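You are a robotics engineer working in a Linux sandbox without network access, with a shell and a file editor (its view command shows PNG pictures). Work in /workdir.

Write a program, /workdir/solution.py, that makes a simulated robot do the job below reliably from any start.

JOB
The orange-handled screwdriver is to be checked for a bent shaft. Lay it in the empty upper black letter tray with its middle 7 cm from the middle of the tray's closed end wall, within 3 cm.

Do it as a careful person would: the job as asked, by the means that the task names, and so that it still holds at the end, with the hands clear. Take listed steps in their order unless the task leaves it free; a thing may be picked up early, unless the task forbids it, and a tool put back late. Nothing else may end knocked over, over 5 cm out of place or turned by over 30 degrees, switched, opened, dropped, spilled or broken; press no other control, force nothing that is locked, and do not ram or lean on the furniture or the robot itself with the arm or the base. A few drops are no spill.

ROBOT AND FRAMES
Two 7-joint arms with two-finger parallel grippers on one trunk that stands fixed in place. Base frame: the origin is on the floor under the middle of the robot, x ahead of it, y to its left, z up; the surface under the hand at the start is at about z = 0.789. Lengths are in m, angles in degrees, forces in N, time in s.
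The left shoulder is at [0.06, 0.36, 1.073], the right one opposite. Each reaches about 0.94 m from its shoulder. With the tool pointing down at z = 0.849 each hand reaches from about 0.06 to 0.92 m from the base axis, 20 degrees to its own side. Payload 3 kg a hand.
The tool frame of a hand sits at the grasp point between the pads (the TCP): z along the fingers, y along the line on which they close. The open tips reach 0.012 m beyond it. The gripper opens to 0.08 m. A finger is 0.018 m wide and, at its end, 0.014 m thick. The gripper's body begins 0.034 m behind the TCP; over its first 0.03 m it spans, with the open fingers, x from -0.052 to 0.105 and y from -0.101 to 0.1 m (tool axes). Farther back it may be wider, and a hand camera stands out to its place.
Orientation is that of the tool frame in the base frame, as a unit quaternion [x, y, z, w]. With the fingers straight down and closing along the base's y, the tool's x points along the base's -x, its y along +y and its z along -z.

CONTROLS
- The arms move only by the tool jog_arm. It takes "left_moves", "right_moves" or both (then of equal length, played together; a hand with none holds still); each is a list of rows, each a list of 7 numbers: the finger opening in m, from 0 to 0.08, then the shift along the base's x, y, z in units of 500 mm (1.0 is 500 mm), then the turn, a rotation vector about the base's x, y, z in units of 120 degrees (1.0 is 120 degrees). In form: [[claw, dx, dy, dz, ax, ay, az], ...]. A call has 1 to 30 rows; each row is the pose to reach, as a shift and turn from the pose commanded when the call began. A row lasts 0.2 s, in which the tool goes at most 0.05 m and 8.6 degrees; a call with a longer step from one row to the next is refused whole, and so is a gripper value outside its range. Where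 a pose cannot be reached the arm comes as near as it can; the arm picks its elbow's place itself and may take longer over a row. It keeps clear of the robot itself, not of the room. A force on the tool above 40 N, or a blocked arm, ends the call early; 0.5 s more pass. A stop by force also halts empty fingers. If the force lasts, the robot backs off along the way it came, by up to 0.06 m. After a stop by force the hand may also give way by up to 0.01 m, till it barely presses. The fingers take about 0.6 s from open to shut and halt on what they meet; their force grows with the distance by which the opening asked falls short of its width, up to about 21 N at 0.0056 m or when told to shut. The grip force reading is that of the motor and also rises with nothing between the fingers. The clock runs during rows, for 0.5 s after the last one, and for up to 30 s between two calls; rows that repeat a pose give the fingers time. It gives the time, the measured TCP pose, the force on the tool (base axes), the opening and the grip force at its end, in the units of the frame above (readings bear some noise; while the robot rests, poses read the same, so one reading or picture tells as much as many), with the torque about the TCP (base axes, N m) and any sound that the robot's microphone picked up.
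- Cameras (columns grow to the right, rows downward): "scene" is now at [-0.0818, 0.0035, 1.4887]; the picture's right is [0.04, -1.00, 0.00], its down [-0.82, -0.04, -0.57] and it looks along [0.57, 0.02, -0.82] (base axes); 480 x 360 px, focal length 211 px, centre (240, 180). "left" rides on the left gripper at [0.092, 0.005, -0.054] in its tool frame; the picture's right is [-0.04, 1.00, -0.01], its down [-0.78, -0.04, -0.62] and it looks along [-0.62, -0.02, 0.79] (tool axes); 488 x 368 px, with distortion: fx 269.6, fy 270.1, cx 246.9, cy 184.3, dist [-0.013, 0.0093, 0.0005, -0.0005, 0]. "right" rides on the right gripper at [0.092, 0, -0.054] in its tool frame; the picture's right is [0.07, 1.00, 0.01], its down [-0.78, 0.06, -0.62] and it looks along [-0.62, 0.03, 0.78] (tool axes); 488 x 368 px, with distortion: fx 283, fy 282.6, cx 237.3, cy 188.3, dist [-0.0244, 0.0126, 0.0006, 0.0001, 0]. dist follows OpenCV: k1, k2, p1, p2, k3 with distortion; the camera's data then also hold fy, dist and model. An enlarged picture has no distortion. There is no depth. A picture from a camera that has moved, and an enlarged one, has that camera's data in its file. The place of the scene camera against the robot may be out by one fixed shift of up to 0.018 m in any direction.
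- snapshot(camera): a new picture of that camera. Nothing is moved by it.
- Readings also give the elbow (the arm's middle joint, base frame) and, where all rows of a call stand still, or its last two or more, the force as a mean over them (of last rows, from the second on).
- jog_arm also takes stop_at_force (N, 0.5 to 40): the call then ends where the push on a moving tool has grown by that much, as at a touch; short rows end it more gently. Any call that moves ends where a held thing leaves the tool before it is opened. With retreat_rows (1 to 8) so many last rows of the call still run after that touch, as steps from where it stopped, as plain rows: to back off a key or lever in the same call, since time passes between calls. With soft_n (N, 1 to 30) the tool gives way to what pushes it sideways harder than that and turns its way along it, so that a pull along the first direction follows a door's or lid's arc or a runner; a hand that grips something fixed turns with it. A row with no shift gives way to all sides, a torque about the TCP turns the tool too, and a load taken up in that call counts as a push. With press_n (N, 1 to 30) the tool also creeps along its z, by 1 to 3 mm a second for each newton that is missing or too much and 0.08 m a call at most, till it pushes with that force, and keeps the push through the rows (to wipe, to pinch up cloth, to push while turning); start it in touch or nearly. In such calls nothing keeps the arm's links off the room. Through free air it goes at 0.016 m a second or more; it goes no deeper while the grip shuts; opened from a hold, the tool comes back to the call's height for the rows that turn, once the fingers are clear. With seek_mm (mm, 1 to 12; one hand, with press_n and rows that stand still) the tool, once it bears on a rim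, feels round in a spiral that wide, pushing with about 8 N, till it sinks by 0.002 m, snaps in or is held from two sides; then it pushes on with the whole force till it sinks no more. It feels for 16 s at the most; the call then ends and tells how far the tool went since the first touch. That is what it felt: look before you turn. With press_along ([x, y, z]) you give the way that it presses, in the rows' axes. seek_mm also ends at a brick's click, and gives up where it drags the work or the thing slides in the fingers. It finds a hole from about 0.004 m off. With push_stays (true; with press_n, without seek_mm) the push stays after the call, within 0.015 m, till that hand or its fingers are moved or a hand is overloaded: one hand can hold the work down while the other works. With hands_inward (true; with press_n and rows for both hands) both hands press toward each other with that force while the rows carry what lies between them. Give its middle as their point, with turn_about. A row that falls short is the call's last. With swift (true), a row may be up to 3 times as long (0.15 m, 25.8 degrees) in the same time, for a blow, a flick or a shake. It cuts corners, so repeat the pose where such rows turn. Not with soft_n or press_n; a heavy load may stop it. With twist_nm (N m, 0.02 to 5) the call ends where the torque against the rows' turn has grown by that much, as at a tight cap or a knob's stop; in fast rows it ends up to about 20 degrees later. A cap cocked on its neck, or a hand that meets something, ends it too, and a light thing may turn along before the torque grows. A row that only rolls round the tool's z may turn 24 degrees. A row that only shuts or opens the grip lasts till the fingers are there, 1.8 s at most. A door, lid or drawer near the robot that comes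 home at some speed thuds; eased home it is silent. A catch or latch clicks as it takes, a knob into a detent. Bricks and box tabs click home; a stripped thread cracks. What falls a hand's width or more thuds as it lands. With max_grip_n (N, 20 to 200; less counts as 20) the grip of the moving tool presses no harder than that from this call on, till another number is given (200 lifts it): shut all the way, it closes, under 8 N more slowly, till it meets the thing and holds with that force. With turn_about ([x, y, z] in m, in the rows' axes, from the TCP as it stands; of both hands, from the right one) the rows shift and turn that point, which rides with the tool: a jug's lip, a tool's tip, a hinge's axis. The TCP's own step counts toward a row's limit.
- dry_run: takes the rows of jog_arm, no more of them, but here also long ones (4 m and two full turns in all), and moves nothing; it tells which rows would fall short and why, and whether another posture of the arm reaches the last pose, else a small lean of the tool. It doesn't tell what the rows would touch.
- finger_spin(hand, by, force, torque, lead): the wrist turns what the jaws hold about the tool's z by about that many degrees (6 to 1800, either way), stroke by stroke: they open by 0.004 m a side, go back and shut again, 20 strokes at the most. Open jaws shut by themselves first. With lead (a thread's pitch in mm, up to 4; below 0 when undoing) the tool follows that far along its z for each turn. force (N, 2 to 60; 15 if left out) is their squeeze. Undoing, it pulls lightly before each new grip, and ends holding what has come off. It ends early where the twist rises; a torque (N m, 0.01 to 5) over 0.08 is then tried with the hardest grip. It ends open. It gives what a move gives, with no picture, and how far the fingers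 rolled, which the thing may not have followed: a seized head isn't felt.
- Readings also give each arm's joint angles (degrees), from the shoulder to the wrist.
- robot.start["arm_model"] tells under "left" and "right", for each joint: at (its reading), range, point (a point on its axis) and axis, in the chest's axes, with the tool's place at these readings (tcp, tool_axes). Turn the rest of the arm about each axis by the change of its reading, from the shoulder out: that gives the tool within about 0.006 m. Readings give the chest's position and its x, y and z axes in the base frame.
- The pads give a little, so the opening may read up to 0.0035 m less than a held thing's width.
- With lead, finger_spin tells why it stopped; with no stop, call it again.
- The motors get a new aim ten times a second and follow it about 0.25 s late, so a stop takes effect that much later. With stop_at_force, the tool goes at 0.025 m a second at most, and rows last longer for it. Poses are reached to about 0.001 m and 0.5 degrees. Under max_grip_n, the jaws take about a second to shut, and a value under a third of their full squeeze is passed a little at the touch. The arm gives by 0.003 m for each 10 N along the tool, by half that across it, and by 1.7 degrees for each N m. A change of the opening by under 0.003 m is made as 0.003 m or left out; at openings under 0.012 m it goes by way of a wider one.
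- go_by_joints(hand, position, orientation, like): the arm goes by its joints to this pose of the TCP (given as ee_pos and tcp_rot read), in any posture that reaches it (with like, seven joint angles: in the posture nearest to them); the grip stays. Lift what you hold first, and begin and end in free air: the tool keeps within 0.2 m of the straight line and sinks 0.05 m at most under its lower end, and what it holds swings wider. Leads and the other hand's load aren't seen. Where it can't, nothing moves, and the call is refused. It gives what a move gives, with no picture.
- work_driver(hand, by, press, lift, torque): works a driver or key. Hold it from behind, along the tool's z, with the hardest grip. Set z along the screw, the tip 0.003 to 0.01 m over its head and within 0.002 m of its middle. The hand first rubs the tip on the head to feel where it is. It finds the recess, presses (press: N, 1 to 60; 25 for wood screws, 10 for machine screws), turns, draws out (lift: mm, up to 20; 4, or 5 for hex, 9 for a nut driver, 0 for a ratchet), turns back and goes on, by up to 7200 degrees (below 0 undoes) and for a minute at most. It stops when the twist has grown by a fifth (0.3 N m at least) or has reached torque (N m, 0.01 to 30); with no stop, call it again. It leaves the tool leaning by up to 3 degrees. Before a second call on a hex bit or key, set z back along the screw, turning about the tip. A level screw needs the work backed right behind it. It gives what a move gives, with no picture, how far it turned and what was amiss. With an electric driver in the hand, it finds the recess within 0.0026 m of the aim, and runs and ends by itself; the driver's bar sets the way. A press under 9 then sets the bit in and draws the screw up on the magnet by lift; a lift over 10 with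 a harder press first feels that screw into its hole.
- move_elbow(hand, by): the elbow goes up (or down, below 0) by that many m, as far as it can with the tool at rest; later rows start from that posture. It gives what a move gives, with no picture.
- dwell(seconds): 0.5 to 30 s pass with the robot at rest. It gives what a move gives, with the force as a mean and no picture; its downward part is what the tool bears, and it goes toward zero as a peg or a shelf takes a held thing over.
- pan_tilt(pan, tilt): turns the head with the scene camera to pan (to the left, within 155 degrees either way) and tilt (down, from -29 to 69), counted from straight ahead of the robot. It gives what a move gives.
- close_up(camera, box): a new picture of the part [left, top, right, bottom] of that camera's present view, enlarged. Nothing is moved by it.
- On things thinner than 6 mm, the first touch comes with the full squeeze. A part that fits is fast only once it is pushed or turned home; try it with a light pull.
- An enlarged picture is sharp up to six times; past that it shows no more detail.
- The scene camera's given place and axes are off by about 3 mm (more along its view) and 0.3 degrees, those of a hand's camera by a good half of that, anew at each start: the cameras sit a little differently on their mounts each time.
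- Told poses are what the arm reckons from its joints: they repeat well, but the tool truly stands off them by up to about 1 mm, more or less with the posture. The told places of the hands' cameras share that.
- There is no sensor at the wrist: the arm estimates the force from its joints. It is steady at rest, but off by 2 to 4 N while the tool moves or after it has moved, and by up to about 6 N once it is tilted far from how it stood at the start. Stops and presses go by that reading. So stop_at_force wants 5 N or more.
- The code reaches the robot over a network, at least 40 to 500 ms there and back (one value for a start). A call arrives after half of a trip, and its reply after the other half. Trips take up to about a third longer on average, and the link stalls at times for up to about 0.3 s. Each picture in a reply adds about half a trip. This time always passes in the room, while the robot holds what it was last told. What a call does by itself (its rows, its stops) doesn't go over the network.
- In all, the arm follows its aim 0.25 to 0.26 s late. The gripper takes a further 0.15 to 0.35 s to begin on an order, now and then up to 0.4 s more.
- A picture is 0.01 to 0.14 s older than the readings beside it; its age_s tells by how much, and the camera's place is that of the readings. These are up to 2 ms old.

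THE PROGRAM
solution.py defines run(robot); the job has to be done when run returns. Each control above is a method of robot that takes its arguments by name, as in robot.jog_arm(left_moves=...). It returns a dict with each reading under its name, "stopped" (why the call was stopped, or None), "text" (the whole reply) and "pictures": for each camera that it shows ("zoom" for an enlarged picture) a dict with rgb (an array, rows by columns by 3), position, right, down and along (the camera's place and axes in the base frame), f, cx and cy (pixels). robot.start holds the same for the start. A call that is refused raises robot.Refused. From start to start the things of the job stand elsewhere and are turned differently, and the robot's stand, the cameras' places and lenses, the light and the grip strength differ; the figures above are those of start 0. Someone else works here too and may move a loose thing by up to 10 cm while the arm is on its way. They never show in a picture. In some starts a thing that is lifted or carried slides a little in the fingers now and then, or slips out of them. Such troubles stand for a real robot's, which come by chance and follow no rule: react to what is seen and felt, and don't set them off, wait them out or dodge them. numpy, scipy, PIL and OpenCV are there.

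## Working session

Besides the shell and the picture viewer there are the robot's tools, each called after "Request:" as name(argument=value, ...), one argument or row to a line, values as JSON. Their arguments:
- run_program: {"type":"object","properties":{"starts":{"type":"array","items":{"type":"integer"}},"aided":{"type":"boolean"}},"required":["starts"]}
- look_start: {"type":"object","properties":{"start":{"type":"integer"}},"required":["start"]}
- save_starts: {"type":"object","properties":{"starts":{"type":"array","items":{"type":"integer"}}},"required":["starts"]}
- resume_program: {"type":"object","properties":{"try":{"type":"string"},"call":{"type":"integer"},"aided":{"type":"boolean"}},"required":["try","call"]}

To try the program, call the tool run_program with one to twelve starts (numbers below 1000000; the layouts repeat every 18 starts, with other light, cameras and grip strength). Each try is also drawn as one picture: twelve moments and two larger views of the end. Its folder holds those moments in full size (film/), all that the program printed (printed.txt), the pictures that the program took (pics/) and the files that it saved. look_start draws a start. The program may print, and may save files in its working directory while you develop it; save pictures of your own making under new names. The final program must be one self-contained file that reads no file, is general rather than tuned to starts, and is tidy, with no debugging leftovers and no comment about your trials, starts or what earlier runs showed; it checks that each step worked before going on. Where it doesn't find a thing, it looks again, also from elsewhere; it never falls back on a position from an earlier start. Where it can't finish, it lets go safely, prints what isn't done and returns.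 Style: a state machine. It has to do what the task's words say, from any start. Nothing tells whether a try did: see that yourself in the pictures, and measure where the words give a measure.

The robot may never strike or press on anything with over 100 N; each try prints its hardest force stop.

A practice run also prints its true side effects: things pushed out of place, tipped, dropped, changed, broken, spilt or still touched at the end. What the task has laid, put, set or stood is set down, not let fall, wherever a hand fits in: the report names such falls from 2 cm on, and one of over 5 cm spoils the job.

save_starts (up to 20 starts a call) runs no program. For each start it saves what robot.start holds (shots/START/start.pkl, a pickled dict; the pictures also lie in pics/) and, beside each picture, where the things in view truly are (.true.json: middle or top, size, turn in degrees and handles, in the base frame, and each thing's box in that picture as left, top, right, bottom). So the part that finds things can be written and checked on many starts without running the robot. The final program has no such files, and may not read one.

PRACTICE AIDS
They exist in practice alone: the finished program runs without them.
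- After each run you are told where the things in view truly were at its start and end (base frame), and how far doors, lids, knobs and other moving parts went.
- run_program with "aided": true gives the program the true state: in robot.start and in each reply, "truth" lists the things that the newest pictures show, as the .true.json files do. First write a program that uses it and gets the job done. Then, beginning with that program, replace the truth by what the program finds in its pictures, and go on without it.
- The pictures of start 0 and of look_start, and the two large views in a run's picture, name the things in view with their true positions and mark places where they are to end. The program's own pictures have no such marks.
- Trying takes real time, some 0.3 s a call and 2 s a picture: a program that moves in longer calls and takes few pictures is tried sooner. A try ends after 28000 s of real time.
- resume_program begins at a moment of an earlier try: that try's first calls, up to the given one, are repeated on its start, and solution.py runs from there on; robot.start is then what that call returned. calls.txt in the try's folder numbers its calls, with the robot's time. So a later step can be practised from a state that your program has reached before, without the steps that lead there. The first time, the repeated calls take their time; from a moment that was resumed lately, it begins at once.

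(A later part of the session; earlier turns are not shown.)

```bash
cd /workdir; cat dev/p1_base.py dev/p2_things.py dev/p4_arm.py
```

```text
"""Lay the orange-handled screwdriver in the upper letter tray, 7 cm from its closed end wall."""
import contextlib
import copy
import itertools
from collections import namedtuple
from dataclasses import dataclass, replace

import cv2
import numpy as np
from scipy import ndimage, optimize, spatial
from scipy.spatial.transform import Rotation

GOAL_DISTANCE = 0.07
GOAL_TOLERANCE = 0.03


# ---------------------------------------------------------------- geometry

UP = np.array([0.0, 0.0, 1.0])
FINGERS_DOWN = np.diag([-1.0, 1.0, -1.0])


def turn(axis, degrees):
    c, s = np.cos(np.radians(degrees)), np.sin(np.radians(degrees))
    i, j = {"x": (1, 2), "y": (2, 0), "z": (0, 1)}[axis]
    matrix = np.eye(3)
    matrix[[i, i, j, j], [i, j, i, j]] = c, -s, s, c
    return matrix


def unit(vector):
    return vector / (np.linalg.norm(vector, axis=-1, keepdims=True) + 1e-12)


def heading(vector):
    return np.degrees(np.arctan2(vector[1], vector[0]))


@dataclass
class Pose:
    """A frame: its origin p and its axes, the columns of R."""
    p: np.ndarray
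    R: np.ndarray

    def __matmul__(self, other):
        return Pose(self.to_base(other.p), self.R @ other.R)

    def inverse(self):
        return Pose(-self.p @ self.R, self.R.T)

    def to_base(self, points):
        return np.asarray(points) @ self.R.T + self.p

    def to_own(self, points):
        return (np.asarray(points) - self.p) @ self.R

    def shifted(self, shift):
        return replace(self, p=self.p + shift)

    def at_height(self, z):
        return self.shifted((z - self.p[2]) * UP)


def box_distance(points, low, high):
    """Signed distance of points from an axis-parallel box."""
    out = np.maximum(np.asarray(low) - points, points - np.asarray(high))
    return np.linalg.norm(np.maximum(out, 0), axis=-1) + np.minimum(out.max(-1), 0)


def box_skin(low, high, step):
    """Points that cover the faces of a box."""
    ticks = [np.linspace(a, b, int(np.ceil((b - a) / step)) + 1) for a, b in zip(low, high)]
    grid = np.stack(np.meshgrid(*ticks), -1).reshape(-1, 3)
    return grid[(np.isclose(grid, low) | np.isclose(grid, high)).any(1)]


# ---------------------------------------------------------------- the things and the hand

@dataclass
class Thing(Pose):
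    """A thing whose shape is known in proportions of its length; pose and length are measured."""
    length: float

    def at(self, proportions):
        return self.to_base(np.asarray(proportions) * self.length)

    def placed(self, pose):
        return replace(self, p=pose.p, R=pose.R)

    def varied(self, change):
        """The thing shifted (0:3) and turned (3:6) in its own axes and scaled (6)."""
        return replace(self, p=self.to_base(change[:3]), length=self.length * (1 + change[6]),
                       R=self.R @ Rotation.from_rotvec(change[3:6]).as_matrix())


class Trays(Thing):
    """The two stacked letter trays: the origin is on the desk under their middle, x points to the closed end."""
    HALF_WIDTH, INNER_HALF_WIDTH, INNER_END = 0.3685, 0.35, 0.485
    STOREY, FLOOR, RIM = 0.1875, 0.197, 0.375
    # The part of a side wall that looks dark; its glossy top edge does not.
    SIDE_WALL = np.array([[-0.498, 0.3675, 0], [0.498, 0.3675, 0], [0.498, 0.3675, 0.178],
                          [-0.355, 0.3675, 0.178], [-0.498, 0.3675, 0.07]])

    @property
    def desk_z(self):
        return self.p[2]

    @property
    def floor_z(self):
        return self.desk_z + self.FLOOR * self.length

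    @property
    def rim_z(self):
        return self.desk_z + self.RIM * self.length

    @property
    def travel_z(self):
        return self.rim_z + 0.055

    @property
    def goal(self):
        return self.at([self.INNER_END, 0, self.FLOOR]) - GOAL_DISTANCE * self.R[:, 0]

    def covers(self, points):
        x, y, _ = self.to_own(points).T / self.length
        return (abs(x) < 0.5) & (abs(y) < self.HALF_WIDTH)

    def ground_z(self, points):
        return np.where(self.covers(points), self.floor_z, self.desk_z)

    def plates(self):
        """Floors and walls as polygons, in proportions."""
        for level in (0, self.STOREY):
            left, right = (self.SIDE_WALL * [1, side, 1] + level * UP for side in (1, -1))
            yield from (left, right, np.vstack([left[[0, 1]], right[[1, 0]]]), np.vstack([left[[1, 2]], right[[2, 1]]]))

    def contour(self, eye):
        """Points that may lie on the outline, in proportions, and the outline's direction at each."""
        points, directions = [], []
        for plate in self.plates():
            for a, b in zip(plate, np.roll(plate, 1, 0)):
                if len(plate) == 5 or a[1] != b[1]:
                    along = np.linspace(a, b, int(np.linalg.norm(b - a) / 0.025) + 2)[1:-1]
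                    points.append(along)
                    directions.append(np.tile(unit(b - a), (len(along), 1)))
        return np.vstack(points), np.vstack(directions)

    def wall_distance(self, points):
        """Distances from the walls, and from the space behind the closed end, where a tall display stands."""
        own = self.to_own(points) / self.length
        own[:, 1] = abs(own[:, 1])
        boxes = [((-0.5, self.INNER_HALF_WIDTH, -1), (0.5, self.HALF_WIDTH, self.RIM)),
                 ((self.INNER_END, -1, -1), (0.5, self.HALF_WIDTH, self.RIM)),
                 ((0.57, -1, -1), (1.5, 0.35, 1.0)), ((0.72, -1, -1), (1.5, 0.41, 1.0)),
                 ((0.95, -1, -1), (1.5, 0.5, 1.0))]
        return self.length * np.min([box_distance(own, *box) for box in boxes], 0)

    def ground_distance(self, points):
        """Distances from the desk and the upper tray's floor."""
        own = self.to_own(points) / self.length
        stack = box_distance(own, (-0.5, -self.HALF_WIDTH, -1), (0.5, self.HALF_WIDTH, self.FLOOR))
        return self.length * np.minimum(own[:, 2], stack)

    def distance_to(self, other):
        """How far the corners lie from those of another sighting."""
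        corners = [[0.5, self.HALF_WIDTH, self.RIM], [-0.5, -self.HALF_WIDTH, self.RIM]]
        return np.linalg.norm(self.at(corners) - other.at(corners), axis=1).max()


class Driver(Thing):
    """The screwdriver: the origin is its middle, x points to the tip."""
    PROFILE = np.array([[-0.5, 0.0], [-0.497, 0.026], [-0.486, 0.053], [-0.472, 0.068], [-0.453, 0.078],
                        [-0.36, 0.079], [-0.265, 0.078], [-0.17, 0.07], [-0.125, 0.061], [-0.09, 0.058],
                        [-0.026, 0.064], [-0.002, 0.058], [0.011, 0.04], [0.016, 0.014], [0.48, 0.014],
                        [0.497, 0.005], [0.5, 0.0]])
    CAP, GRIP, COLLAR = -0.455, -0.26, -0.05
    RADIUS, THICKNESS = 0.075, 0.161
    RESTING_DIP = 3.5

    @staticmethod
    def axis(yaw, dip=RESTING_DIP):
        return (turn("z", yaw) @ turn("y", dip))[:, 0]

    @classmethod
    def along(cls, handle, axis, length):
        """The screwdriver with its handle's middle at that point."""
        R = turn("z", heading(axis)) @ turn("y", -np.degrees(np.arcsin(axis[2])))
        return cls(handle - cls.GRIP * length * axis, R, length)

    @property
    def dip(self):
        return -np.degrees(np.arcsin(self.R[2, 0]))

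    @property
    def radius(self):
        return self.RADIUS * self.length

    @property
    def thickness(self):
        return self.THICKNESS * self.length

    @property
    def handle(self):
        return self.at([self.GRIP, 0, 0])

    def resting(self, trays):
        """The screwdriver as it would lie flat at its place."""
        handle = np.r_[self.handle[:2], trays.ground_z(self.handle) + self.radius]
        return self.along(handle, self.axis(heading(self.R[:, 0])), self.length)

    def lies_flat(self, trays):
        ends = [[-0.5, 0, 0], [0.5, 0, 0]]
        return (self.at(ends) - self.resting(trays).at(ends))[:, 2].max() < 0.015

    def rings(self, stations):
        angles = np.radians(np.arange(0, 360, 22.5))
        radii = np.interp(stations, *self.PROFILE.T)[:, None]
        return np.stack([stations[:, None] + 0 * angles, radii * np.cos(angles), radii * np.sin(angles)], -1)

    def skin(self):
        return self.at(self.rings(np.linspace(-0.5, 0.5, 73)).reshape(-1, 3))

    def plates(self):
        """Convex slices, in proportions."""
        rings = self.rings(self.PROFILE[:, 0])
        return np.concatenate([rings[1:], rings[:-1]], 1)

    def contour(self, eye):
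        """Points where rays from the eye graze the surface, in proportions, and the outline's direction at each."""
        eye = self.to_own(eye) / self.length
        points, normals = [], []
        for a, b in zip(self.PROFILE, self.PROFILE[1:]):
            spacing = 0.03 if a[1] == b[1] else 0.01
            x, r = np.linspace(a, b, 2 * int(np.linalg.norm(b - a) / spacing) + 5)[1::2].T
            slope = (b[1] - a[1]) / (b[0] - a[0])
            cosine = (r - slope * (x - eye[0])) / np.hypot(eye[1], eye[2])
            grazed = abs(cosine) < 1
            for side in (1, -1):
                angle = np.arctan2(eye[2], eye[1]) + side * np.arccos(cosine[grazed])
                points.append(np.c_[x[grazed], r[grazed] * np.cos(angle), r[grazed] * np.sin(angle)])
                normals.append(np.c_[np.full_like(angle, -slope), np.cos(angle), np.sin(angle)])
        points = np.vstack(points)
        return points, unit(np.cross(np.vstack(normals), points - eye))

    def distance_to(self, other):
        """How far the ends of the handle lie from those of another sighting."""
        ends = [[self.CAP, 0, 0], [self.COLLAR, 0, 0]]
        return np.linalg.norm(self.at(ends) - other.at(ends), axis=1).max()


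FULLY_OPEN = 0.08
FINGERTIP = 0.012
HAND_PARTS = [
    box_skin((-0.02, -0.102, -0.066), (0.02, 0.102, -0.034), 0.008),
    box_skin((-0.031, -0.102, -0.115), (0.031, 0.102, -0.066), 0.014),
    box_skin((-0.052, -0.017, -0.08), (-0.03, 0.017, -0.042), 0.01),
    box_skin((-0.025, -0.09, -0.15), (0.025, 0.0, -0.115), 0.02),
    box_skin((-0.042, -0.042, -0.29), (0.042, 0.042, -0.115), 0.025),
    box_skin((-0.013, -0.015, -0.013), (0.013, 0.015, 0.013), 0.008) @ turn("y", -38).T + [0.093, 0, -0.064]]
HAND_BODY = np.vstack(HAND_PARTS)
FINGER = np.vstack([box_skin((-0.009, 0, -0.005), (0.009, 0.014, FINGERTIP), 0.006),
                    box_skin((-0.0105, 0.012, -0.034), (0.0105, 0.026, -0.014), 0.008)])


def fingers(opening):
    """Both fingers as point sets in the tool's frame."""
    finger = FINGER + [0, opening / 2, 0]
    return [finger, finger * [1, -1, 1]]



# ---------------------------------------------------------------- the robot

SIDE = {"left": 1, "right": -1}


class Setback(Exception):
    """A step did not work."""


class Arm:
    """One arm, moved along straight lines with the wrist kept within its range."""

    def __init__(self, robot, name):
        self.robot, self.name = robot, name
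        self.reading = robot.start
        self.opening = FULLY_OPEN
        self.shoulder = np.array([0.06, 0.36 * SIDE[name], 1.073])
        self.camera_mount = self.pose.inverse() @ camera_of(robot.start["pictures"][name])
        self.load = None  # the screwdriver in the tool's frame, while it is held

    @property
    def pose(self):
        return Pose(np.array(self.reading[self.name + "_ee_pos"]),
                    Rotation.from_quat(self.reading[self.name + "_tcp_rot"]).as_matrix())

    @property
    def width(self):
        return self.reading[self.name + "_grip_width"]

    @property
    def held(self):
        return self.load.placed(self.pose @ self.load)

    def looking(self, eye, target):
        """The tool's pose that has the hand's camera look from eye at target."""
        along = unit(target - eye)
        right = unit(np.cross(UP, along))
        return Pose(eye, np.c_[right, np.cross(along, right), along]) @ self.camera_mount.inverse()

    def yaw_and_lean(self, R):
        """Splits an orientation into a turn about the vertical, within the wrist's range, and a lean."""
        lean = unit(np.cross(-UP, R[:, 2])) * np.arccos(np.clip(-R[2, 2], -1, 1))
        yaw = heading(-Rotation.from_rotvec(-lean).apply(R[:, 0]))
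        middle = -85 * SIDE[self.name]
        return (yaw - middle + 180) % 360 - 180 + middle, lean

    def strain(self, tool):
        """0 for a comfortable tool pose, 1 at the end of the elbow's or the wrist's range."""
        z = tool.R[:, 2]
        out = tool.p - 0.207 * z - self.shoulder
        stretch = np.linalg.norm(out - 0.088 * unit(out - z * (out @ z)))
        twist = abs(self.yaw_and_lean(tool.R)[0] - heading(out) + 45 * SIDE[self.name])
        return max(0, (stretch - 0.69) / 0.022, (0.33 - stretch) / 0.05, (twist - 150) / 25)

    def path(self, targets, step, degrees):
        """Poses along straight lines from the present pose through the targets."""
        poses = []
        for start, end in zip([self.pose, *targets], targets):
            (yaw0, lean0), (yaw1, lean1) = self.yaw_and_lean(start.R), self.yaw_and_lean(end.R)
            angle = abs(yaw1 - yaw0) + np.degrees(np.linalg.norm(lean1 - lean0))
            count = int(max(np.linalg.norm(end.p - start.p) / step, angle / degrees)) + 1
            for t in np.arange(1, count + 1) / count:
                lean = Rotation.from_rotvec(lean0 + t * (lean1 - lean0)).as_matrix()
                R = lean @ turn("z", yaw0 + t * (yaw1 - yaw0)) @ FINGERS_DOWN
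                poses.append(Pose(start.p + t * (end.p - start.p), R))
        return poses

    def rows(self, poses):
        turns = [Rotation.from_matrix(pose.R @ self.pose.R.T).as_rotvec(degrees=True) for pose in poses]
        rows = [np.r_[self.opening, (pose.p - self.pose.p) / 0.5, by / 120].tolist() for pose, by in zip(poses, turns)]
        return {self.name + "_moves": rows}

    def reaches(self, *targets):
        """Asks the robot whether the arm can pass through these poses."""
        try:
            return "fall short" not in self.robot.dry_run(**self.rows(self.path(targets, 0.3, 60)))["text"]
        except self.robot.Refused:
            return False

    def play(self, poses, **options):
        """Goes through the poses; returns why the robot stopped early, or None."""
        for first in range(0, len(poses), 20):
            part = poses[first:first + 20]
            self.reading = self.robot.jog_arm(**self.rows(part), **options)
            if self.load and (self.width < self.load.thickness / 2 or "left the tool" in str(self.reading["stopped"])):
                self.load = None
                raise Setback("the screwdriver slipped out of the fingers")
            off = self.pose.inverse() @ part[-1]
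            short = np.linalg.norm(off.p) > 0.008 or Rotation.from_matrix(off.R).magnitude() > 0.06
            if self.reading["stopped"] or short:
                LOG('  short %s %s' % (off.p.round(3), self.reading["text"][:300])) if not self.reading["stopped"] else 0
                return self.reading["stopped"] or "fell short"
        return None

    def move(self, *targets, step=0.035):
        stopped = self.play(self.path(targets, step, 7.5))
        if stopped:
            raise Setback(f"the {self.name} arm did not arrive: {stopped}")

    def feel(self, target, step=0.005, force=7):
        """Moves slowly and stops at a touch; returns whether it stopped early."""
        return self.play(self.path([target], step, 3), stop_at_force=force) is not None

    def creep(self, target):
        """Moves slowly through a narrow place, where it should touch nothing."""
        if self.feel(target):
            raise Setback(f"the {self.name} hand met something on its way down")

    def wipe(self, target, force):
        self.play(self.path([target], 0.002, 3), press_n=force, press_along=[0, 0, -1])

    def regain_posture(self):
        """In free air, brings the elbow back up if it has wandered off, as it would hide the desk from the head."""
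        now, at_start = (np.array(reading[self.name + "_joint angles"]) for reading in (self.reading, self.robot.start))
        if abs(now - at_start)[2] > 60 and not self.load:
            with contextlib.suppress(self.robot.Refused):
                self.reading = self.robot.go_by_joints(
                    hand=self.name, position=self.pose.p.tolist(), like=at_start.tolist(),
                    orientation=Rotation.from_matrix(self.pose.R).as_quat().tolist())
                LOG('  posture %s -> %s' % (now, self.reading[self.name + "_joint angles"]))

    def set_fingers(self, opening):
        self.opening = float(np.clip(opening, 0, FULLY_OPEN))
        self.play([self.pose] * 4)


class Eyes:
    """The three cameras, with the errors found in their told poses."""

    def __init__(self, robot, arms):
        self.robot, self.arms = robot, {arm.name: arm for arm in arms}
        self.lenses = dict(robot.start["pictures"])
        self.errors = {}

    def turn_head(self, pan, tilt):
        self.robot.pan_tilt(pan=pan, tilt=tilt)
        self.lenses["scene"] = self.robot.snapshot(camera="scene")["pictures"]["scene"]

    def look(self, name, at=None, half_width=None):
        """A camera's whole view, or enlarged around a point; None if the point is out of its view."""
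        lens = self.lenses[name]
        size = np.array(lens["rgb"].shape[1::-1])
        middle = half = size / 2
        if at is not None:
            arm = self.arms.get(name)
            x, y, z = (arm.pose @ arm.camera_mount if arm else camera_of(lens)).to_own(at)
            middle = np.array([lens["cx"], lens["cy"]]) + lens["f"] * np.array([x, y]) / max(z, 0.01)
            if (abs(middle - half) > half).any():
                return None
            half = size * np.clip(half_width * lens["f"] / z / size[0], 1 / 12, 1 / 2)
            middle = np.clip(middle, half, size - half)
        box = np.r_[middle - half, middle + half].round().astype(int).tolist()
        picture = self.robot.close_up(camera=name, box=box)["pictures"]["zoom"]
        solids = [arm.pose.to_base(part) for arm in self.arms.values()
                  for part in fingers(arm.width) + (HAND_PARTS[:1] if arm.name == name else HAND_PARTS)]
        return View(name, picture, solids).corrected(self.errors)
```

```bash
cd /workdir; cat dev/p6_job.py
```

```text
# ---------------------------------------------------------------- the job

MOST_STEPS = 90
WELL_LAID = 0.018
DESK_SEARCH_Z = 0.76
LOOKOUTS = {"left": (-0.2, 0.33, 0.4), "right": (-0.22, -0.42, 0.42)}


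class Job:
    """The state machine: each state is a method that does one step, checks it and returns the next state."""

    def __init__(self, robot):
        self.arms = [Arm(robot, "right"), Arm(robot, "left")]
        self.eyes = Eyes(robot, self.arms)
        self.trays = self.driver = self.clutter = None
        self.plan = self.lay = None
        self.desk_felt = False
        self.interim = False  # the present grip only serves to lay it where it can be taken better
        self.set_down_by_hand = False
        self.trouble = "it took too many steps"

    def run(self):
        state = self.survey
        for _ in range(MOST_STEPS):
            LOG(state.__name__, self)
            try:
                state = state()
            except Setback as setback:
                print(f"{state.__name__}: {setback}")
                state = self.recover
            if state is None:
                return
        self.give_up()

    @property
    def planner(self):
        return Planner(self.arms, self.trays, self.clutter)

    @property
    def carrier(self):
        return next((arm for arm in self.arms if arm.load), None)

    @property
    def miss(self):
        return np.linalg.norm((self.driver.p - self.trays.goal)[:2])

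    def travel(self, arm, target):
        arm.move(*self.planner.way(arm, target), step=0.025 if arm.load else 0.035)

    def take_lookouts(self):
        """Brings both hands well clear, to where their cameras face the trays."""
        for arm in self.arms:
            target = arm.looking(self.trays.to_base(LOOKOUTS[arm.name]), self.trays.p + 0.06 * UP)
            if np.linalg.norm(target.p - arm.pose.p) > 0.03:
                if arm.pose.p[2] < self.trays.travel_z - 0.01:
                    arm.move(arm.pose.at_height(self.trays.travel_z))
                arm.opening = 0 if arm.load else FULLY_OPEN
                self.travel(arm, target)
                arm.regain_posture()

    def trays_in_place(self, view):
        near, far = (fit_outline(self.trays, [view], [0.02, 0.02, 0, 0, 0, 0.1, 0], reaches)
                     for reaches in ((0.005,), (0.04, 0.02, 0.01, 0.005)))
        LOG('  trays %s %.2f %.4f far %.2f' % (view.name, near.share, near.thing.distance_to(self.trays), far.share))
        return near.share > max(0.7, far.share - 0.08) and near.thing.distance_to(self.trays) < 0.007

    def survey(self):
        """Finds the trays with the head, then measures them with all three cameras."""
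        if self.trays:
            self.take_lookouts()
        else:
            for arm in self.arms:
                arm.move(Pose(np.array([0.4, 0.4 * SIDE[arm.name], max(arm.pose.p[2], 1.15)]), FINGERS_DOWN))
        desk_z = self.trays.desk_z if self.desk_felt else DESK_SEARCH_Z
        for pan in (0, 20, -20, 40, -40):
            self.eyes.turn_head(pan, 46)
            self.eyes.errors = {}
            overview = self.eyes.look("scene", turn("z", pan) @ [0.65, 0, desk_z], 0.5)
            rough = spot_trays(overview, desk_z)
            if not rough:
                continue
            self.trays = rough
            self.take_lookouts()
            views = [overview] + [self.eyes.look(arm.name) for arm in self.arms]
            fit = measure_trays(rough, views)
            LOG('  share %.2f' % fit.share)
            if fit.share > 0.7:
                self.trays = fit.thing
                LOG('  before touch', self)
                level = self.trays.at_height(desk_z if self.desk_felt else self.feel_desk_z())
                self.trays, _, self.eyes.errors = fit_outline(level, views, [0.03, 0.03, 0, 0, 0, 0.1, 0.06],
                                                              (0.015, 0.008, 0.005), calibrate=True)
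                return self.carry if self.carrier else self.find
        self.trouble = "the letter trays were not found"
        return self.give_up

    def feel_desk_z(self):
        """Touches the upper tray's floor lightly, as heights are felt better than they are seen."""
        arm, trays = self.arms[0], self.trays
        touch = Pose(trays.to_base([-0.015, 0.027, 0]), trays.R @ turn("z", 90) @ FINGERS_DOWN)
        touch = touch.at_height(trays.floor_z + FINGERTIP)
        self.travel(arm, touch.at_height(trays.rim_z + 0.04))
        arm.creep(touch.shifted(0.018 * UP))
        if not arm.feel(touch.shifted(-0.02 * UP), step=0.0015, force=6):
            raise Setback("the tray's floor is not where it was seen")
        self.desk_felt = True
        return trays.desk_z + arm.pose.p[2] - touch.p[2]

    def searching_views(self):
        """Views of the desk round the trays, nearest places first: from the head, then from the hands."""
        places = self.trays.to_base([(x, y, 0.02) for x in (0, 0.22) for y in (-0.28, 0, 0.28, -0.56)])
        if self.driver:
            places = [self.driver.p, *sorted(places, key=lambda place: np.linalg.norm(place - self.driver.p))]
        for place in places:
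            yield self.eyes.look("scene", place, 0.24)
        for x, y in itertools.product((0, 0.15), (-0.24, 0, 0.24)):
            arm = self.arms[int(y > 0)]
            target = arm.looking(self.trays.to_base([x - 0.1, y, 0.42]), self.trays.to_base([x, y, 0]))
            if arm.reaches(target):
                self.travel(arm, target)
                yield self.eyes.look(arm.name)
                self.take_lookouts()

    def look_from_above(self, driver):
        """Brings the nearer hand over the screwdriver, as far as it has room and reach, and takes its view."""
        arm = self.arms[int(self.trays.to_own(driver.p)[1] > self.trays.length / 2)]
        for back in np.arange(0.06, 0.3, 0.02):
            tool = Pose(driver.p + self.trays.R @ [-back, 0, 0.2], self.trays.R @ FINGERS_DOWN)
            if arm.strain(tool) < 0.5 and self.planner.room_for_hand(tool, FULLY_OPEN) > TRAVEL_ROOM:
                break
        self.travel(arm, tool)
        return self.eyes.look(arm.name)

    def find(self):
        """Finds and measures the screwdriver, and tells whether the job is done."""
        self.take_lookouts()
        overview = self.eyes.look("scene", self.trays.to_base([0.03, -0.12, 0]), 0.5)
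        if not self.trays_in_place(overview):
            return self.survey
        length = self.driver and self.driver.length
        for view in filter(None, self.searching_views()):
            spotted = spot_driver(view, self.trays, length)
            if not spotted:
                continue
            fit = measure_driver(spotted, [view, self.look_from_above(spotted)], self.trays, resize=not length)
            LOG('  driver share %.2f L %.3f -> %.3f' % (fit.share, spotted.length, fit.thing.length))
            if fit.share > 0.65:
                self.driver = fit.thing
                self.clutter = map_clutter(overview, self.trays, self.driver)
                laid = self.set_down_by_hand and self.driver.lies_flat(self.trays) and self.miss < WELL_LAID
                return self.finish if laid else self.choose
            self.take_lookouts()
        self.trouble = "the screwdriver was not found"
        return self.give_up

    def choose(self):
        """Plans to take the screwdriver to its place or, failing that, to where it can be taken better."""
        for planner in (self.planner, replace(self.planner, clutter=None)):
            for self.interim in (False, True):
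                self.plan = planner.pick(self.driver, self.interim)
                if self.plan:
                    return self.grasp
                self.plan = None if self.interim else planner.nudge(self.driver)
                if self.plan:
                    return self.nudge
        self.trouble = "no hand can get at the screwdriver"
        return self.give_up

    def nudge(self):
        """Moves the screwdriver with the fingertips toward a place where the hand fits round it."""
        arm, arm.opening, first, last, press = self.plan
        above = first.shifted(0.01 * UP if press else -0.04 * first.R[:, 2])
        self.travel(arm, above.shifted(-0.02 * first.R[:, 2]).at_height(self.trays.travel_z))
        arm.creep(above)
        arm.feel(first.shifted(-0.008 * UP), step=0.0015) if press else arm.feel(first)
        if np.linalg.norm(arm.pose.p - first.p) > 0.012:
            raise Setback("the fingers met something before they were at the handle")
        last = last.shifted((arm.pose.p[2] - first.p[2]) * UP)
        LOG('  touch dz %.4f' % (arm.pose.p[2] - first.p[2]))
        arm.wipe(last, press) if press else arm.feel(last, step=0.004, force=10)
        arm.move(arm.pose.shifted(0.03 * UP), step=0.01)
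        return self.find

    def grasp(self):
        """Comes down on the handle, makes sure from close by that it is still there, and shuts the fingers on it."""
        arm, arm.opening, grip, roll = self.plan
        above = tool_on(self.driver, grip, roll).shifted(0.045 * UP)
        self.travel(arm, above.at_height(max(above.p[2], self.trays.travel_z)))
        arm.creep(above)
        seen, share, _ = settle_driver(self.driver, [self.eyes.look(arm.name)], self.trays)
        LOG('  again %.2f d %.4f' % (share, seen.distance_to(self.driver)))
        if share < 0.6 or seen.distance_to(self.driver) > 0.007:
            raise Setback("the screwdriver is no longer where it was")
        tool = tool_on(seen, grip, roll)
        arm.creep(tool.shifted(-0.028 * tool.R[:, 2]))
        if arm.feel(tool, step=0.004) and np.linalg.norm(arm.pose.p - tool.p) > 0.004:
            raise Setback("the fingers met something before they were round the handle")
        arm.set_fingers(0)
        LOG('  width %.4f of %.4f' % (arm.width, self.driver.thickness))
        if not 0.7 < arm.width / seen.thickness < 1.25:
            arm.set_fingers(self.plan.opening)
            raise Setback("the fingers did not shut on the handle")
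        arm.load = seen.placed(grip.inverse())
        self.set_down_by_hand = False
        LOG('  gripped', self.eyes.look(arm.name) and None)
        return self.carry

    def plan_lay(self, arm):
        """Chooses where the hand goes to lay down what it holds; returns whether there is such a place."""
        for self.interim in (self.interim, True):
            lays = self.planner.lays(arm.held, self.interim)
            placing = self.planner.placing(arm, arm.load.inverse(), lays)
            if placing:
                self.lay = placing[1]
                return True
        self.trouble = "the hand has no room to lay the screwdriver down"
        return False

    def carry(self):
        """Lifts the screwdriver and brings it over its place; allows for a slide in the fingers or moved trays."""
        arm, high = self.carrier, self.trays.travel_z
        arm.move(arm.pose.at_height(max(arm.pose.p[2], high)), step=0.02)
        if not self.plan_lay(arm):
            return self.give_up
        self.travel(arm, self.lay.at_height(high))
        seen = measure_slide(arm.held, self.eyes.look(arm.name))
        if seen.distance_to(arm.held) > 0.005:
            arm.load = seen.placed(arm.pose.inverse() @ seen)
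            return self.carry
        other = next(other for other in self.arms if other is not arm)
        return self.set_down if self.trays_in_place(self.eyes.look(other.name)) else self.survey

    def set_down(self):
        """Lowers the screwdriver till it is felt to bear, and lets go."""
        arm = self.carrier
        if not arm.feel(self.lay.shifted(0.008 * UP)) and not arm.feel(self.lay.shifted(-0.008 * UP), 0.001, 6):
            raise Setback("the screwdriver met no ground")
        LOG('  dz %.4f' % (arm.pose.p[2] - self.lay.p[2]))
        if arm.pose.p[2] - self.lay.p[2] > (0.03 if self.interim else 0.015):
            self.interim = True
            raise Setback("the screwdriver met something above its place")
        self.let_go(arm)
        self.set_down_by_hand = True
        return self.find

    def let_go(self, arm):
        self.driver, arm.load = arm.held, None
        arm.set_fingers(self.driver.thickness + RELEASE_PLAY)
        arm.move(arm.pose.shifted(-0.03 * arm.pose.R[:, 2]), step=0.01)

    def recover(self):
        """Goes on from what is known after a step that did not work."""
        if not self.desk_felt:
            return self.survey
        return self.carry if self.carrier else self.find

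    def finish(self):
        self.take_lookouts()
        print(f"Done: the screwdriver lies in the upper tray, {100 * self.miss:.1f} cm from the place asked for.")

    def give_up(self):
        """Puts back what is held, brings the hands clear and says what is not done."""
        arm = self.carrier
        if arm:
            back = tool_on(self.driver, arm.load.inverse(), self.plan.roll)
            with contextlib.suppress(Setback):
                self.travel(arm, back.at_height(self.trays.travel_z))
            with contextlib.suppress(Setback):
                if arm.load and arm.feel(arm.pose.at_height(self.trays.desk_z), step=0.003):
                    self.let_go(arm)
        if self.trays:
            with contextlib.suppress(Setback):
                self.take_lookouts()
        print(f"Not done: the screwdriver is not laid at its place in the upper tray, as {self.trouble}.")


def run(robot):
    Job(robot).run()
```

```bash
cd /workdir; cat dev/p3_vision.py
```

```text
# ---------------------------------------------------------------- vision

HAND_CAMERA_SPREAD = [0.0018, 0.0018, 0.0028, 0.003, 0.003, 0.003]
CAMERA_SPREAD = {"scene": [0.012] * 3 + [0.005] * 3, "left": HAND_CAMERA_SPREAD, "right": HAND_CAMERA_SPREAD}
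Fit = namedtuple("Fit", "thing share errors")


def camera_of(picture):
    axes = Rotation.from_matrix(np.c_[picture["right"], picture["down"], picture["along"]])
    return Pose(np.array(picture["position"], float), axes.as_matrix())


class View:
    """An undistorted picture with its camera; solids (convex point sets) hide parts of it."""

    def __init__(self, name, picture, solids):
        self.name = name
        self.camera = self.told_camera = camera_of(picture)
        self.f = picture["f"]
        self.centre = np.array([picture["cx"], picture["cy"]]) - 0.5
        self.rgb = cv2.GaussianBlur(np.asarray(picture["rgb"], np.float32), (0, 0), 0.8)
        self.light = np.log(self.rgb.max(-1) + 12)
        self.warmth = self.rgb[..., 0] - self.rgb[..., 2]
        self.free = 1 - cv2.dilate(self.shadow(solids), np.ones((15, 15), np.uint8))

    def past(self, trays, point):
        """The view without the parts in which the trays' walls stand in front of that point."""
        view, hiding = copy.copy(self), []
        for plate in map(trays.at, trays.plates()):
            normal = np.cross(plate[1] - plate[0], plate[2] - plate[0])
            if (normal @ (point - plate[0])) * (normal @ (self.camera.p - plate[0])) < 0:
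                hiding.append(plate)
        view.free = self.free * (1 - cv2.dilate(self.shadow(hiding), np.ones((7, 7), np.uint8)))
        return view

    def corrected(self, errors):
        """The view with its camera shifted and turned by its entry in errors."""
        if self.name not in errors:
            return self
        view, error = copy.copy(self), errors[self.name]
        view.camera = self.told_camera @ Pose(error[:3], Rotation.from_rotvec(error[3:]).as_matrix())
        return view

    def project(self, points):
        own = self.camera.to_own(points)
        return self.centre + self.f * own[..., :2] / np.maximum(own[..., 2:], 0.01)

    def pixels_per_metre(self, points):
        return self.f / np.maximum(self.camera.to_own(points)[..., 2], 0.03)

    def shadow(self, solids):
        mask = np.zeros(self.rgb.shape[:2], np.float32)
        for solid in solids:
            ahead = solid[self.camera.to_own(solid)[:, 2] > 0.01]
            if len(ahead) > 2:
                hull = cv2.convexHull(np.round(self.project(ahead) * 8).astype(np.int32))
                cv2.fillConvexPoly(mask, hull, 1, shift=3)
        return mask

    @staticmethod
    def sample(image, pixels):
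        """The image's values at these pixels; 0 outside it."""
        if image.ndim == 3:
            return np.stack([View.sample(channel, pixels) for channel in np.moveaxis(image, -1, 0)], -1)
        return ndimage.map_coordinates(image, [pixels[..., 1], pixels[..., 0]], order=1)


def ramp(values, zero, one):
    return np.clip((values - zero) / (one - zero), 0, 1)


def outline(thing, view):
    """The thing's visible outline: its points in proportions, their pixels and outward normals."""
    points, directions = thing.contour(view.camera.p)
    pixels = view.project(thing.at(points))
    normals = unit(view.project(thing.at(points + 1e-4 * directions)) - pixels)[:, ::-1] * [1, -1]
    mask = view.shadow(thing.at(plate) for plate in thing.plates())
    ahead, behind = (sum(view.sample(mask, pixels + way * k * normals) for k in (1, 2)) for way in (1, -1))
    normals[ahead > behind] *= -1
    seen = (view.sample(mask, pixels + 2 * normals) < 0.2) & (view.sample(view.free, pixels) > 0.99)
    return points[seen], pixels[seen], normals[seen]


def has_band_colour(driver, view, stations, pixels):
    """Whether the pixels are orange or dull, as the handle is at these stations."""
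    colours = DriverSamples(view, driver.handle[None], driver.R[:, :1].T, driver.length).bands()
    cap, grip, collar = (colour[0, 0] - colour[0, 2] for colour in colours)
    warm = (view.sample(view.warmth, pixels) - grip) / max(cap - grip, collar - grip, 30)
    orange = (stations < -0.44) | ((stations > -0.08) & (stations < 0.012))
    dull = (stations > -0.39) & (stations < -0.15)
    return ~(orange & (warm < 0.2)) & ~(dull & (warm > 0.6))


def match_edges(thing, view, reach):
    """Seeks an edge within reach (m) of each outline point. Gives points, normals, edge pixels and outline size."""
    points, pixels, normals = outline(thing, view)
    if not len(points):
        return points, normals, pixels, 0
    span = np.maximum(reach * view.pixels_per_metre(thing.at(points)), 2.5)[:, None]
    steps = np.arange(-int(span.max()) - 2, int(span.max()) + 2.1, 0.5)
    probes = pixels[:, None] + steps[:, None] * normals[:, None]
    colours = view.sample(view.rgb, probes)
    allowed = (abs(steps) <= span) & (ndimage.minimum_filter1d(view.sample(view.free, probes), 9, axis=1) > 0.99)
    if isinstance(thing, Trays):
        strength = np.maximum(np.gradient(colours.mean(-1), 0.5, axis=1), 0)
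    else:
        strength = 70 * np.linalg.norm(np.gradient(np.log(colours + 30), 0.5, axis=1), axis=-1)
        allowed &= has_band_colour(thing, view, points[:, :1], probes - 2.5 * normals[:, None])
    strength = ndimage.gaussian_filter1d(strength, 1.2, axis=1)
    peaks = strength * (strength == ndimage.maximum_filter1d(strength, 3, axis=1)) * allowed
    best = (peaks * np.exp(-(steps / span) ** 2)).argmax(1)
    found = np.flatnonzero(peaks[np.arange(len(best)), best] > 2.5)
    before, top, after = (strength[found, best[found] + k] for k in (-1, 0, 1))
    offset = steps[best[found]] + 0.25 * (after - before) / (2 * top - before - after + 1e-6)
    return points[found], normals[found], pixels[found] + offset[:, None] * normals[found], len(points)


def fit_outline(guess, views, spread, reaches, calibrate=False):
    """Fits a thing's outline to the edges in the views.

    spread tells how far each change of Thing.varied is expected to go (0 holds it). Gives the thing, the share
    of its outline that lies on an edge and, with calibrate, the errors in the cameras' told poses.
    """
    names = sorted({view.name for view in views}) if calibrate else []
    spread = np.concatenate([spread] + [CAMERA_SPREAD[name] for name in names])
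    loose = np.flatnonzero(spread)

    def unpack(x):
        change = np.zeros(len(spread))
        change[loose] = x * spread[loose]
        return guess.varied(change), dict(zip(names, change[7:].reshape(-1, 6)))

    def misses(x):
        thing, errors = unpack(x)
        parts = []
        for view, (points, normals, edges, _) in zip(views, matches):
            off = ((view.corrected(errors).project(thing.at(points)) - edges) * normals).sum(1)
            parts.append(off / np.hypot(0.6, 0.0007 * view.pixels_per_metre(guess.at(points))))
        return np.concatenate(parts)

    def residuals(x, soft):
        miss = misses(x)
        return np.r_[0.4 * soft * np.sign(miss) * np.sqrt(np.log1p((miss / soft) ** 2)), x]

    x, thing, errors = np.zeros(len(loose)), guess, {}
    for reach in reaches:
        matches = [match_edges(thing, view.corrected(errors), reach) for view in views]
        x = optimize.least_squares(residuals, x, args=(max(1.0, reach / 0.004),), max_nfev=8).x
        thing, errors = unpack(x)
    return Fit(thing, (abs(misses(x)) < 2.5).sum() / max(30, sum(match[3] for match in matches)), errors)


def spot_trays(view, desk_z):
    """The trays as one picture shows them if the desk is at desk_z, or None."""
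    along, across = np.linspace(-0.33, 0.42, 6), np.linspace(-0.28, 0.28, 5)
    inside = ([(x, y, Trays.RIM) for x in along for y in (-0.32, 0, 0.32)]
              + [(x, y, z) for y in across for x, z in ((0.44, Trays.RIM), (-0.44, Trays.FLOOR))])
    around = [(x, y) for x in along for y in (-0.43, 0.43)] + [(x, y) for y in across for x in (-0.56, 0.58)]
    places = np.mgrid[0.3:1.0:0.015, -0.6:0.6:0.015].reshape(2, -1).T
    places = np.c_[places, np.full(len(places), desk_z)]
    dark = (ndimage.maximum_filter(view.light, 9) < np.percentile(view.light, 35)).astype(float)
    places = places[view.sample(dark, view.project(places + 0.09 * UP)) > 0.5]
    if not len(places):
        return None
    guesses = []
    for yaw, length in itertools.product(range(-32, 33, 8), (0.27, 0.3, 0.33, 0.36)):
        model = Trays(np.zeros(3), turn("z", yaw), length)

        def light(points):
            return view.sample(view.light, view.project(places[:, None] + model.at(points)))

        within = light(inside)
        beyond = np.maximum(*(light([(x, y, z) for x, y in around]) for z in (0, Trays.RIM)))
        score = np.where(within.min(1) > 0, beyond.mean(1) - 1.5 * within.mean(1), -np.inf)
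        guesses.append((score.max(), model.shifted(places[score.argmax()])))
    guesses.sort(key=lambda guess: -guess[0])
    fits = [fit_outline(guess, [view], [0.03, 0.03, 0, 0, 0, 0.2, 0.1], (0.025, 0.012, 0.006))
            for _, guess in guesses[:4]]
    trays, share, _ = max(fits, key=lambda fit: fit.share)
    return trays if share > 0.55 else None


def measure_trays(rough, views):
    """Settles the trays' distance from the first view's camera, and all else, by the other views."""
    eye = views[0].camera.p
    spread = [0.03, 0.03, 0.03, 0, 0, 0.1, 0.06]
    guesses = [Trays(eye + k * (rough.p - eye), rough.R, k * rough.length) for k in np.arange(0.86, 1.15, 0.035)]
    fits = [fit_outline(guess, views, spread, (0.03, 0.018, 0.01, 0.005), calibrate=True) for guess in guesses]
    return max(fits, key=lambda fit: fit.share)


class DriverSamples:
    """What a view shows on and beside the screwdriver, for many supposed handle places and axes at once."""
    BANDS = ((-0.475, -0.45), (-0.37, -0.3, -0.23, -0.17), (-0.07, -0.04, -0.01))

    def __init__(self, view, handles, axes, length):
        self.view, self.handles, self.length = view, handles, length
        sides = unit(np.cross(view.camera.p - handles, axes))
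        self.frames = np.stack([axes, sides, np.cross(axes, sides)], 1)

    def pixels(self, points):
        """The pixels of points given in proportions: along, aside and toward the camera."""
        offsets = (np.asarray(points) - [Driver.GRIP, 0, 0]) * self.length
        return self.view.project(self.handles[:, None] + offsets @ self.frames)

    def around(self, stations, degrees, gap=0.0):
        radii = np.interp(stations, *Driver.PROFILE.T) + gap
        return self.pixels([(x, r * np.sin(a), r * np.cos(a))
                            for x, r in zip(stations, radii) for a in np.radians(degrees)])

    def promising(self):
        """A quick first test: both ends warmer than the grip."""
        pixels = self.around((-0.47, Driver.GRIP, Driver.COLLAR), [0])
        cap, grip, collar = self.view.sample(self.view.warmth, pixels).T
        return np.minimum(cap, collar) > np.maximum(grip + 20, 35)

    def bands(self):
        """The colours of the cap, the grip and the collar."""
        return [np.median(self.view.sample(self.view.rgb, self.around(band, (-45, -15, 15, 45))), 1)
                for band in self.BANDS]

    def handle_likeness(self):
        """0 to 1: two orange ends with an even, darker grip between them, set off from what lies beside."""
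        view = self.view
        cap, grip, collar = colours = self.bands()
        fitting = []
        for red, green, blue in (cap.T, collar.T):
            hue = (green - blue) / np.maximum(red - blue, 1)
            fitting += [ramp(red / (grip.max(1) + 5), 1.1, 1.5), ramp(hue, -0.05, 0.12), ramp(hue, 0.85, 0.65),
                        ramp((red - blue - grip[:, 0] + grip[:, 2]) / (red + 10), 0.05, 0.22)]
        span = np.maximum((cap + collar) / 2 - grip, [1, -255, -255])
        even, set_off = [], []
        for band, colour in zip(self.BANDS, colours):
            on = view.sample(view.rgb, self.around(band, (-55, -20, 20, 55)))
            strayed = abs(((on - colour[:, None]) * span[:, None]).sum(-1)) / (span ** 2).sum(-1, keepdims=True)
            even.append(ramp(strayed, 0.7, 0.25).mean(1))
            sides = []
            for side in (-90, 90):
                pixels = self.around(band, [side], 0.028)
                contrast = np.linalg.norm(np.log((view.sample(view.rgb, pixels) + 20) / (colour[:, None] + 20)), axis=-1)
                sides.append(np.where(view.sample(view.free, pixels) > 0.5, ramp(contrast, 0.1, 0.6), 0.5).mean(1))
            set_off.append(np.minimum(*sides))
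        return np.min(fitting, 0) * np.mean(even, 0) * np.mean(set_off, 0)

    def shaft_likeness(self):
        """0 to 1: a thin line that runs on from the collar; hidden parts count a little."""
        offsets = (-0.04, 0.04, -0.009, 0, 0.009)
        pixels = self.pixels([(x, y, 0) for x in np.linspace(0.1, 0.46, 9) for y in offsets]).reshape(-1, 9, 5, 2)
        tones = np.log(self.view.sample(self.view.rgb, pixels) + 20)
        left, right, on = tones[:, :, :1], tones[:, :, 1:2], tones[:, :, 2:]
        contrast = np.minimum(np.linalg.norm(on - left, axis=-1), np.linalg.norm(on - right, axis=-1)).mean(-1)
        seen = self.view.sample(self.view.free, pixels).min(-1) > 0.5
        return np.where(seen, ramp(contrast, 0.1, 0.5), 0.3).mean(1)

    def likeness(self):
        return self.handle_likeness() * (0.5 + 0.5 * self.shaft_likeness())


def likeness(driver, view):
    return DriverSamples(view, driver.handle[None], driver.R[:, :1].T, driver.length).likeness()[0]


def pairs(first, second):
    """Every row of the first array with every row of the second."""
    return np.repeat(first, len(second), 0), np.tile(second, (len(first), 1))


def spot_driver(view, trays, length=None):
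    """The screwdriver as one picture shows it, supposing that it rests on the desk or in the tray, or None."""
    places = trays.to_base(np.mgrid[-0.33:0.45:0.006, -0.7:0.45:0.006, 0:1].reshape(3, -1).T)
    places[:, 2] = trays.ground_z(places) + Driver.RADIUS * (length or 0.2)
    places = places[trays.wall_distance(places) > 0.005]
    pixels = view.project(places)
    behind = (view.sample(view.shadow(map(trays.at, trays.plates())), pixels) > 0.5) & ~trays.covers(places)
    places = places[(view.sample(view.free, pixels) > 0.5) & ~behind & (view.sample(view.warmth, pixels) < 70)]
    sizes = [length] if length else [0.175, 0.2, 0.225]
    guesses = []
    for yaw, size in itertools.product(range(0, 360, 10), sizes):
        axes = np.tile(Driver.axis(yaw), (len(places), 1))
        kept = DriverSamples(view, places, axes, size).promising()
        if kept.any():
            scores = DriverSamples(view, places[kept], axes[kept], size).handle_likeness()
            guesses += [(scores[i], Driver.along(places[kept][i], axes[0], size)) for i in np.argsort(-scores)[:12]]
    distinct = []
    for score, guess in sorted(guesses, key=lambda guess: -guess[0]):
        if score > 0.12 and len(distinct) < 16 and all(guess.distance_to(other) > 0.02 for other in distinct):
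            distinct.append(guess)
    guesses = [sharpen_guess(view, guess, size) for guess in distinct for size in sizes]
    fits = [settle_driver(guess.resting(trays), [view], trays, resize=not length)
            for score, guess in sorted(guesses, key=lambda guess: -guess[0])[:3 + 2 * len(sizes)] if score > 0.22]
    DEBUG[:] = [(round(likeness(fit.thing, view), 2), round(fit.share, 2), fit.thing) for fit in fits]
    fits = [fit for fit in fits if fit.share > 0.65 and likeness(fit.thing, view) > 0.12]
    return max(fits, key=lambda fit: fit.share + 0.2 * likeness(fit.thing, view)).thing if fits else None


def sharpen_guess(view, guess, length):
    """The likest resting screwdriver of that length near a rough guess, with its likeness."""
    yaw = heading(guess.R[:, 0])
    shifts = np.mgrid[-0.008:0.009:0.004, -0.004:0.005:0.002, 0:1].reshape(3, -1).T @ turn("z", yaw).T
    handles, axes = pairs(guess.handle + shifts, [Driver.axis(yaw + by) for by in np.arange(-12, 13, 1.5)])
    scores = DriverSamples(view, handles, axes, length).likeness()
    return scores.max(), Driver.along(handles[scores.argmax()], axes[scores.argmax()], length)


def settle_driver(guess, views, trays, resize=False, tilt=False):
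    """Fits the screwdriver's place and heading near a guess; also its length with resize, height and dip with tilt."""
    spread = [0.01, 0.01, 0.01 * tilt, 0, 0.1 * tilt, 0.1, 0.08 * resize]
    return fit_outline(guess, [view.past(trays, guess.handle) for view in views], spread, (0.008, 0.005, 0.003, 0.003))


def measure_driver(spotted, views, trays, resize):
    """Tells by all views whether the screwdriver spotted in the first lies flat; if so the last, closest, places it."""
    flat = settle_driver(spotted, views, trays)
    if flat.share < 0.85:
        ray = unit(spotted.handle - views[0].camera.p)
        guesses = [Driver.along(spotted.handle - nearer * ray, unit(spotted.R[:, 0] + slant * ray), spotted.length)
                   for nearer in (0, 0.02, 0.04, 0.06, 0.08) for slant in (-0.5, -0.25, 0, 0.25)]
        propped = max((settle_driver(guess, views, trays, tilt=True) for guess in guesses), key=lambda fit: fit.share)
        if propped.share > flat.share + 0.1 and not propped.thing.lies_flat(trays):
            return propped
    return settle_driver(flat.thing.resting(trays), views[-1:], trays, resize)


def measure_slide(held, view):
    """The held screwdriver, slid along its axis to where the hand's camera shows it."""
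    fits = [fit_outline(held.shifted(slide * held.R[:, 0]), [view], [0.005, 0.002, 0, 0, 0, 0, 0], (0.005, 0.003))
            for slide in (0, -0.008, 0.008, -0.016, 0.016, -0.024, 0.024)]
    best = max(fits, key=lambda fit: fit.share)
    LOG('  slide %s' % [(round(held.to_own(f.thing.p)[0] * 1000), int(100 * f.share)) for f in fits])
    return best.thing if best.share > max(0.7, fits[0].share + 0.15) else held


def map_clutter(view, trays, driver):
    """The points of the desk beside and behind the trays that large dark things take up, such as the keyboard."""
    nearest = -trays.length / 2 - 0.02
    cells = trays.to_base(np.moveaxis(np.mgrid[nearest:0.4:0.005, -0.7:0.5:0.005, 0:1][..., 0], 0, -1))
    feet, tops = view.project(cells), view.project(cells + 0.02 * UP)
    known = cv2.dilate(view.shadow([driver.skin(), *map(trays.at, trays.plates())]), np.ones((5, 5), np.uint8))
    dark = ndimage.grey_opening(view.light, 5) < np.percentile(view.sample(view.light, feet), 75) - 0.6
    dark = dark * view.free * (1 - known)
    taken = np.minimum(view.sample(dark, feet), view.sample(dark, tops)) > 0.5
    large = ndimage.binary_propagation(ndimage.distance_transform_edt(taken) > 8, mask=taken)
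    return spatial.cKDTree(cells[large][:, :2])

DEBUG = []
```

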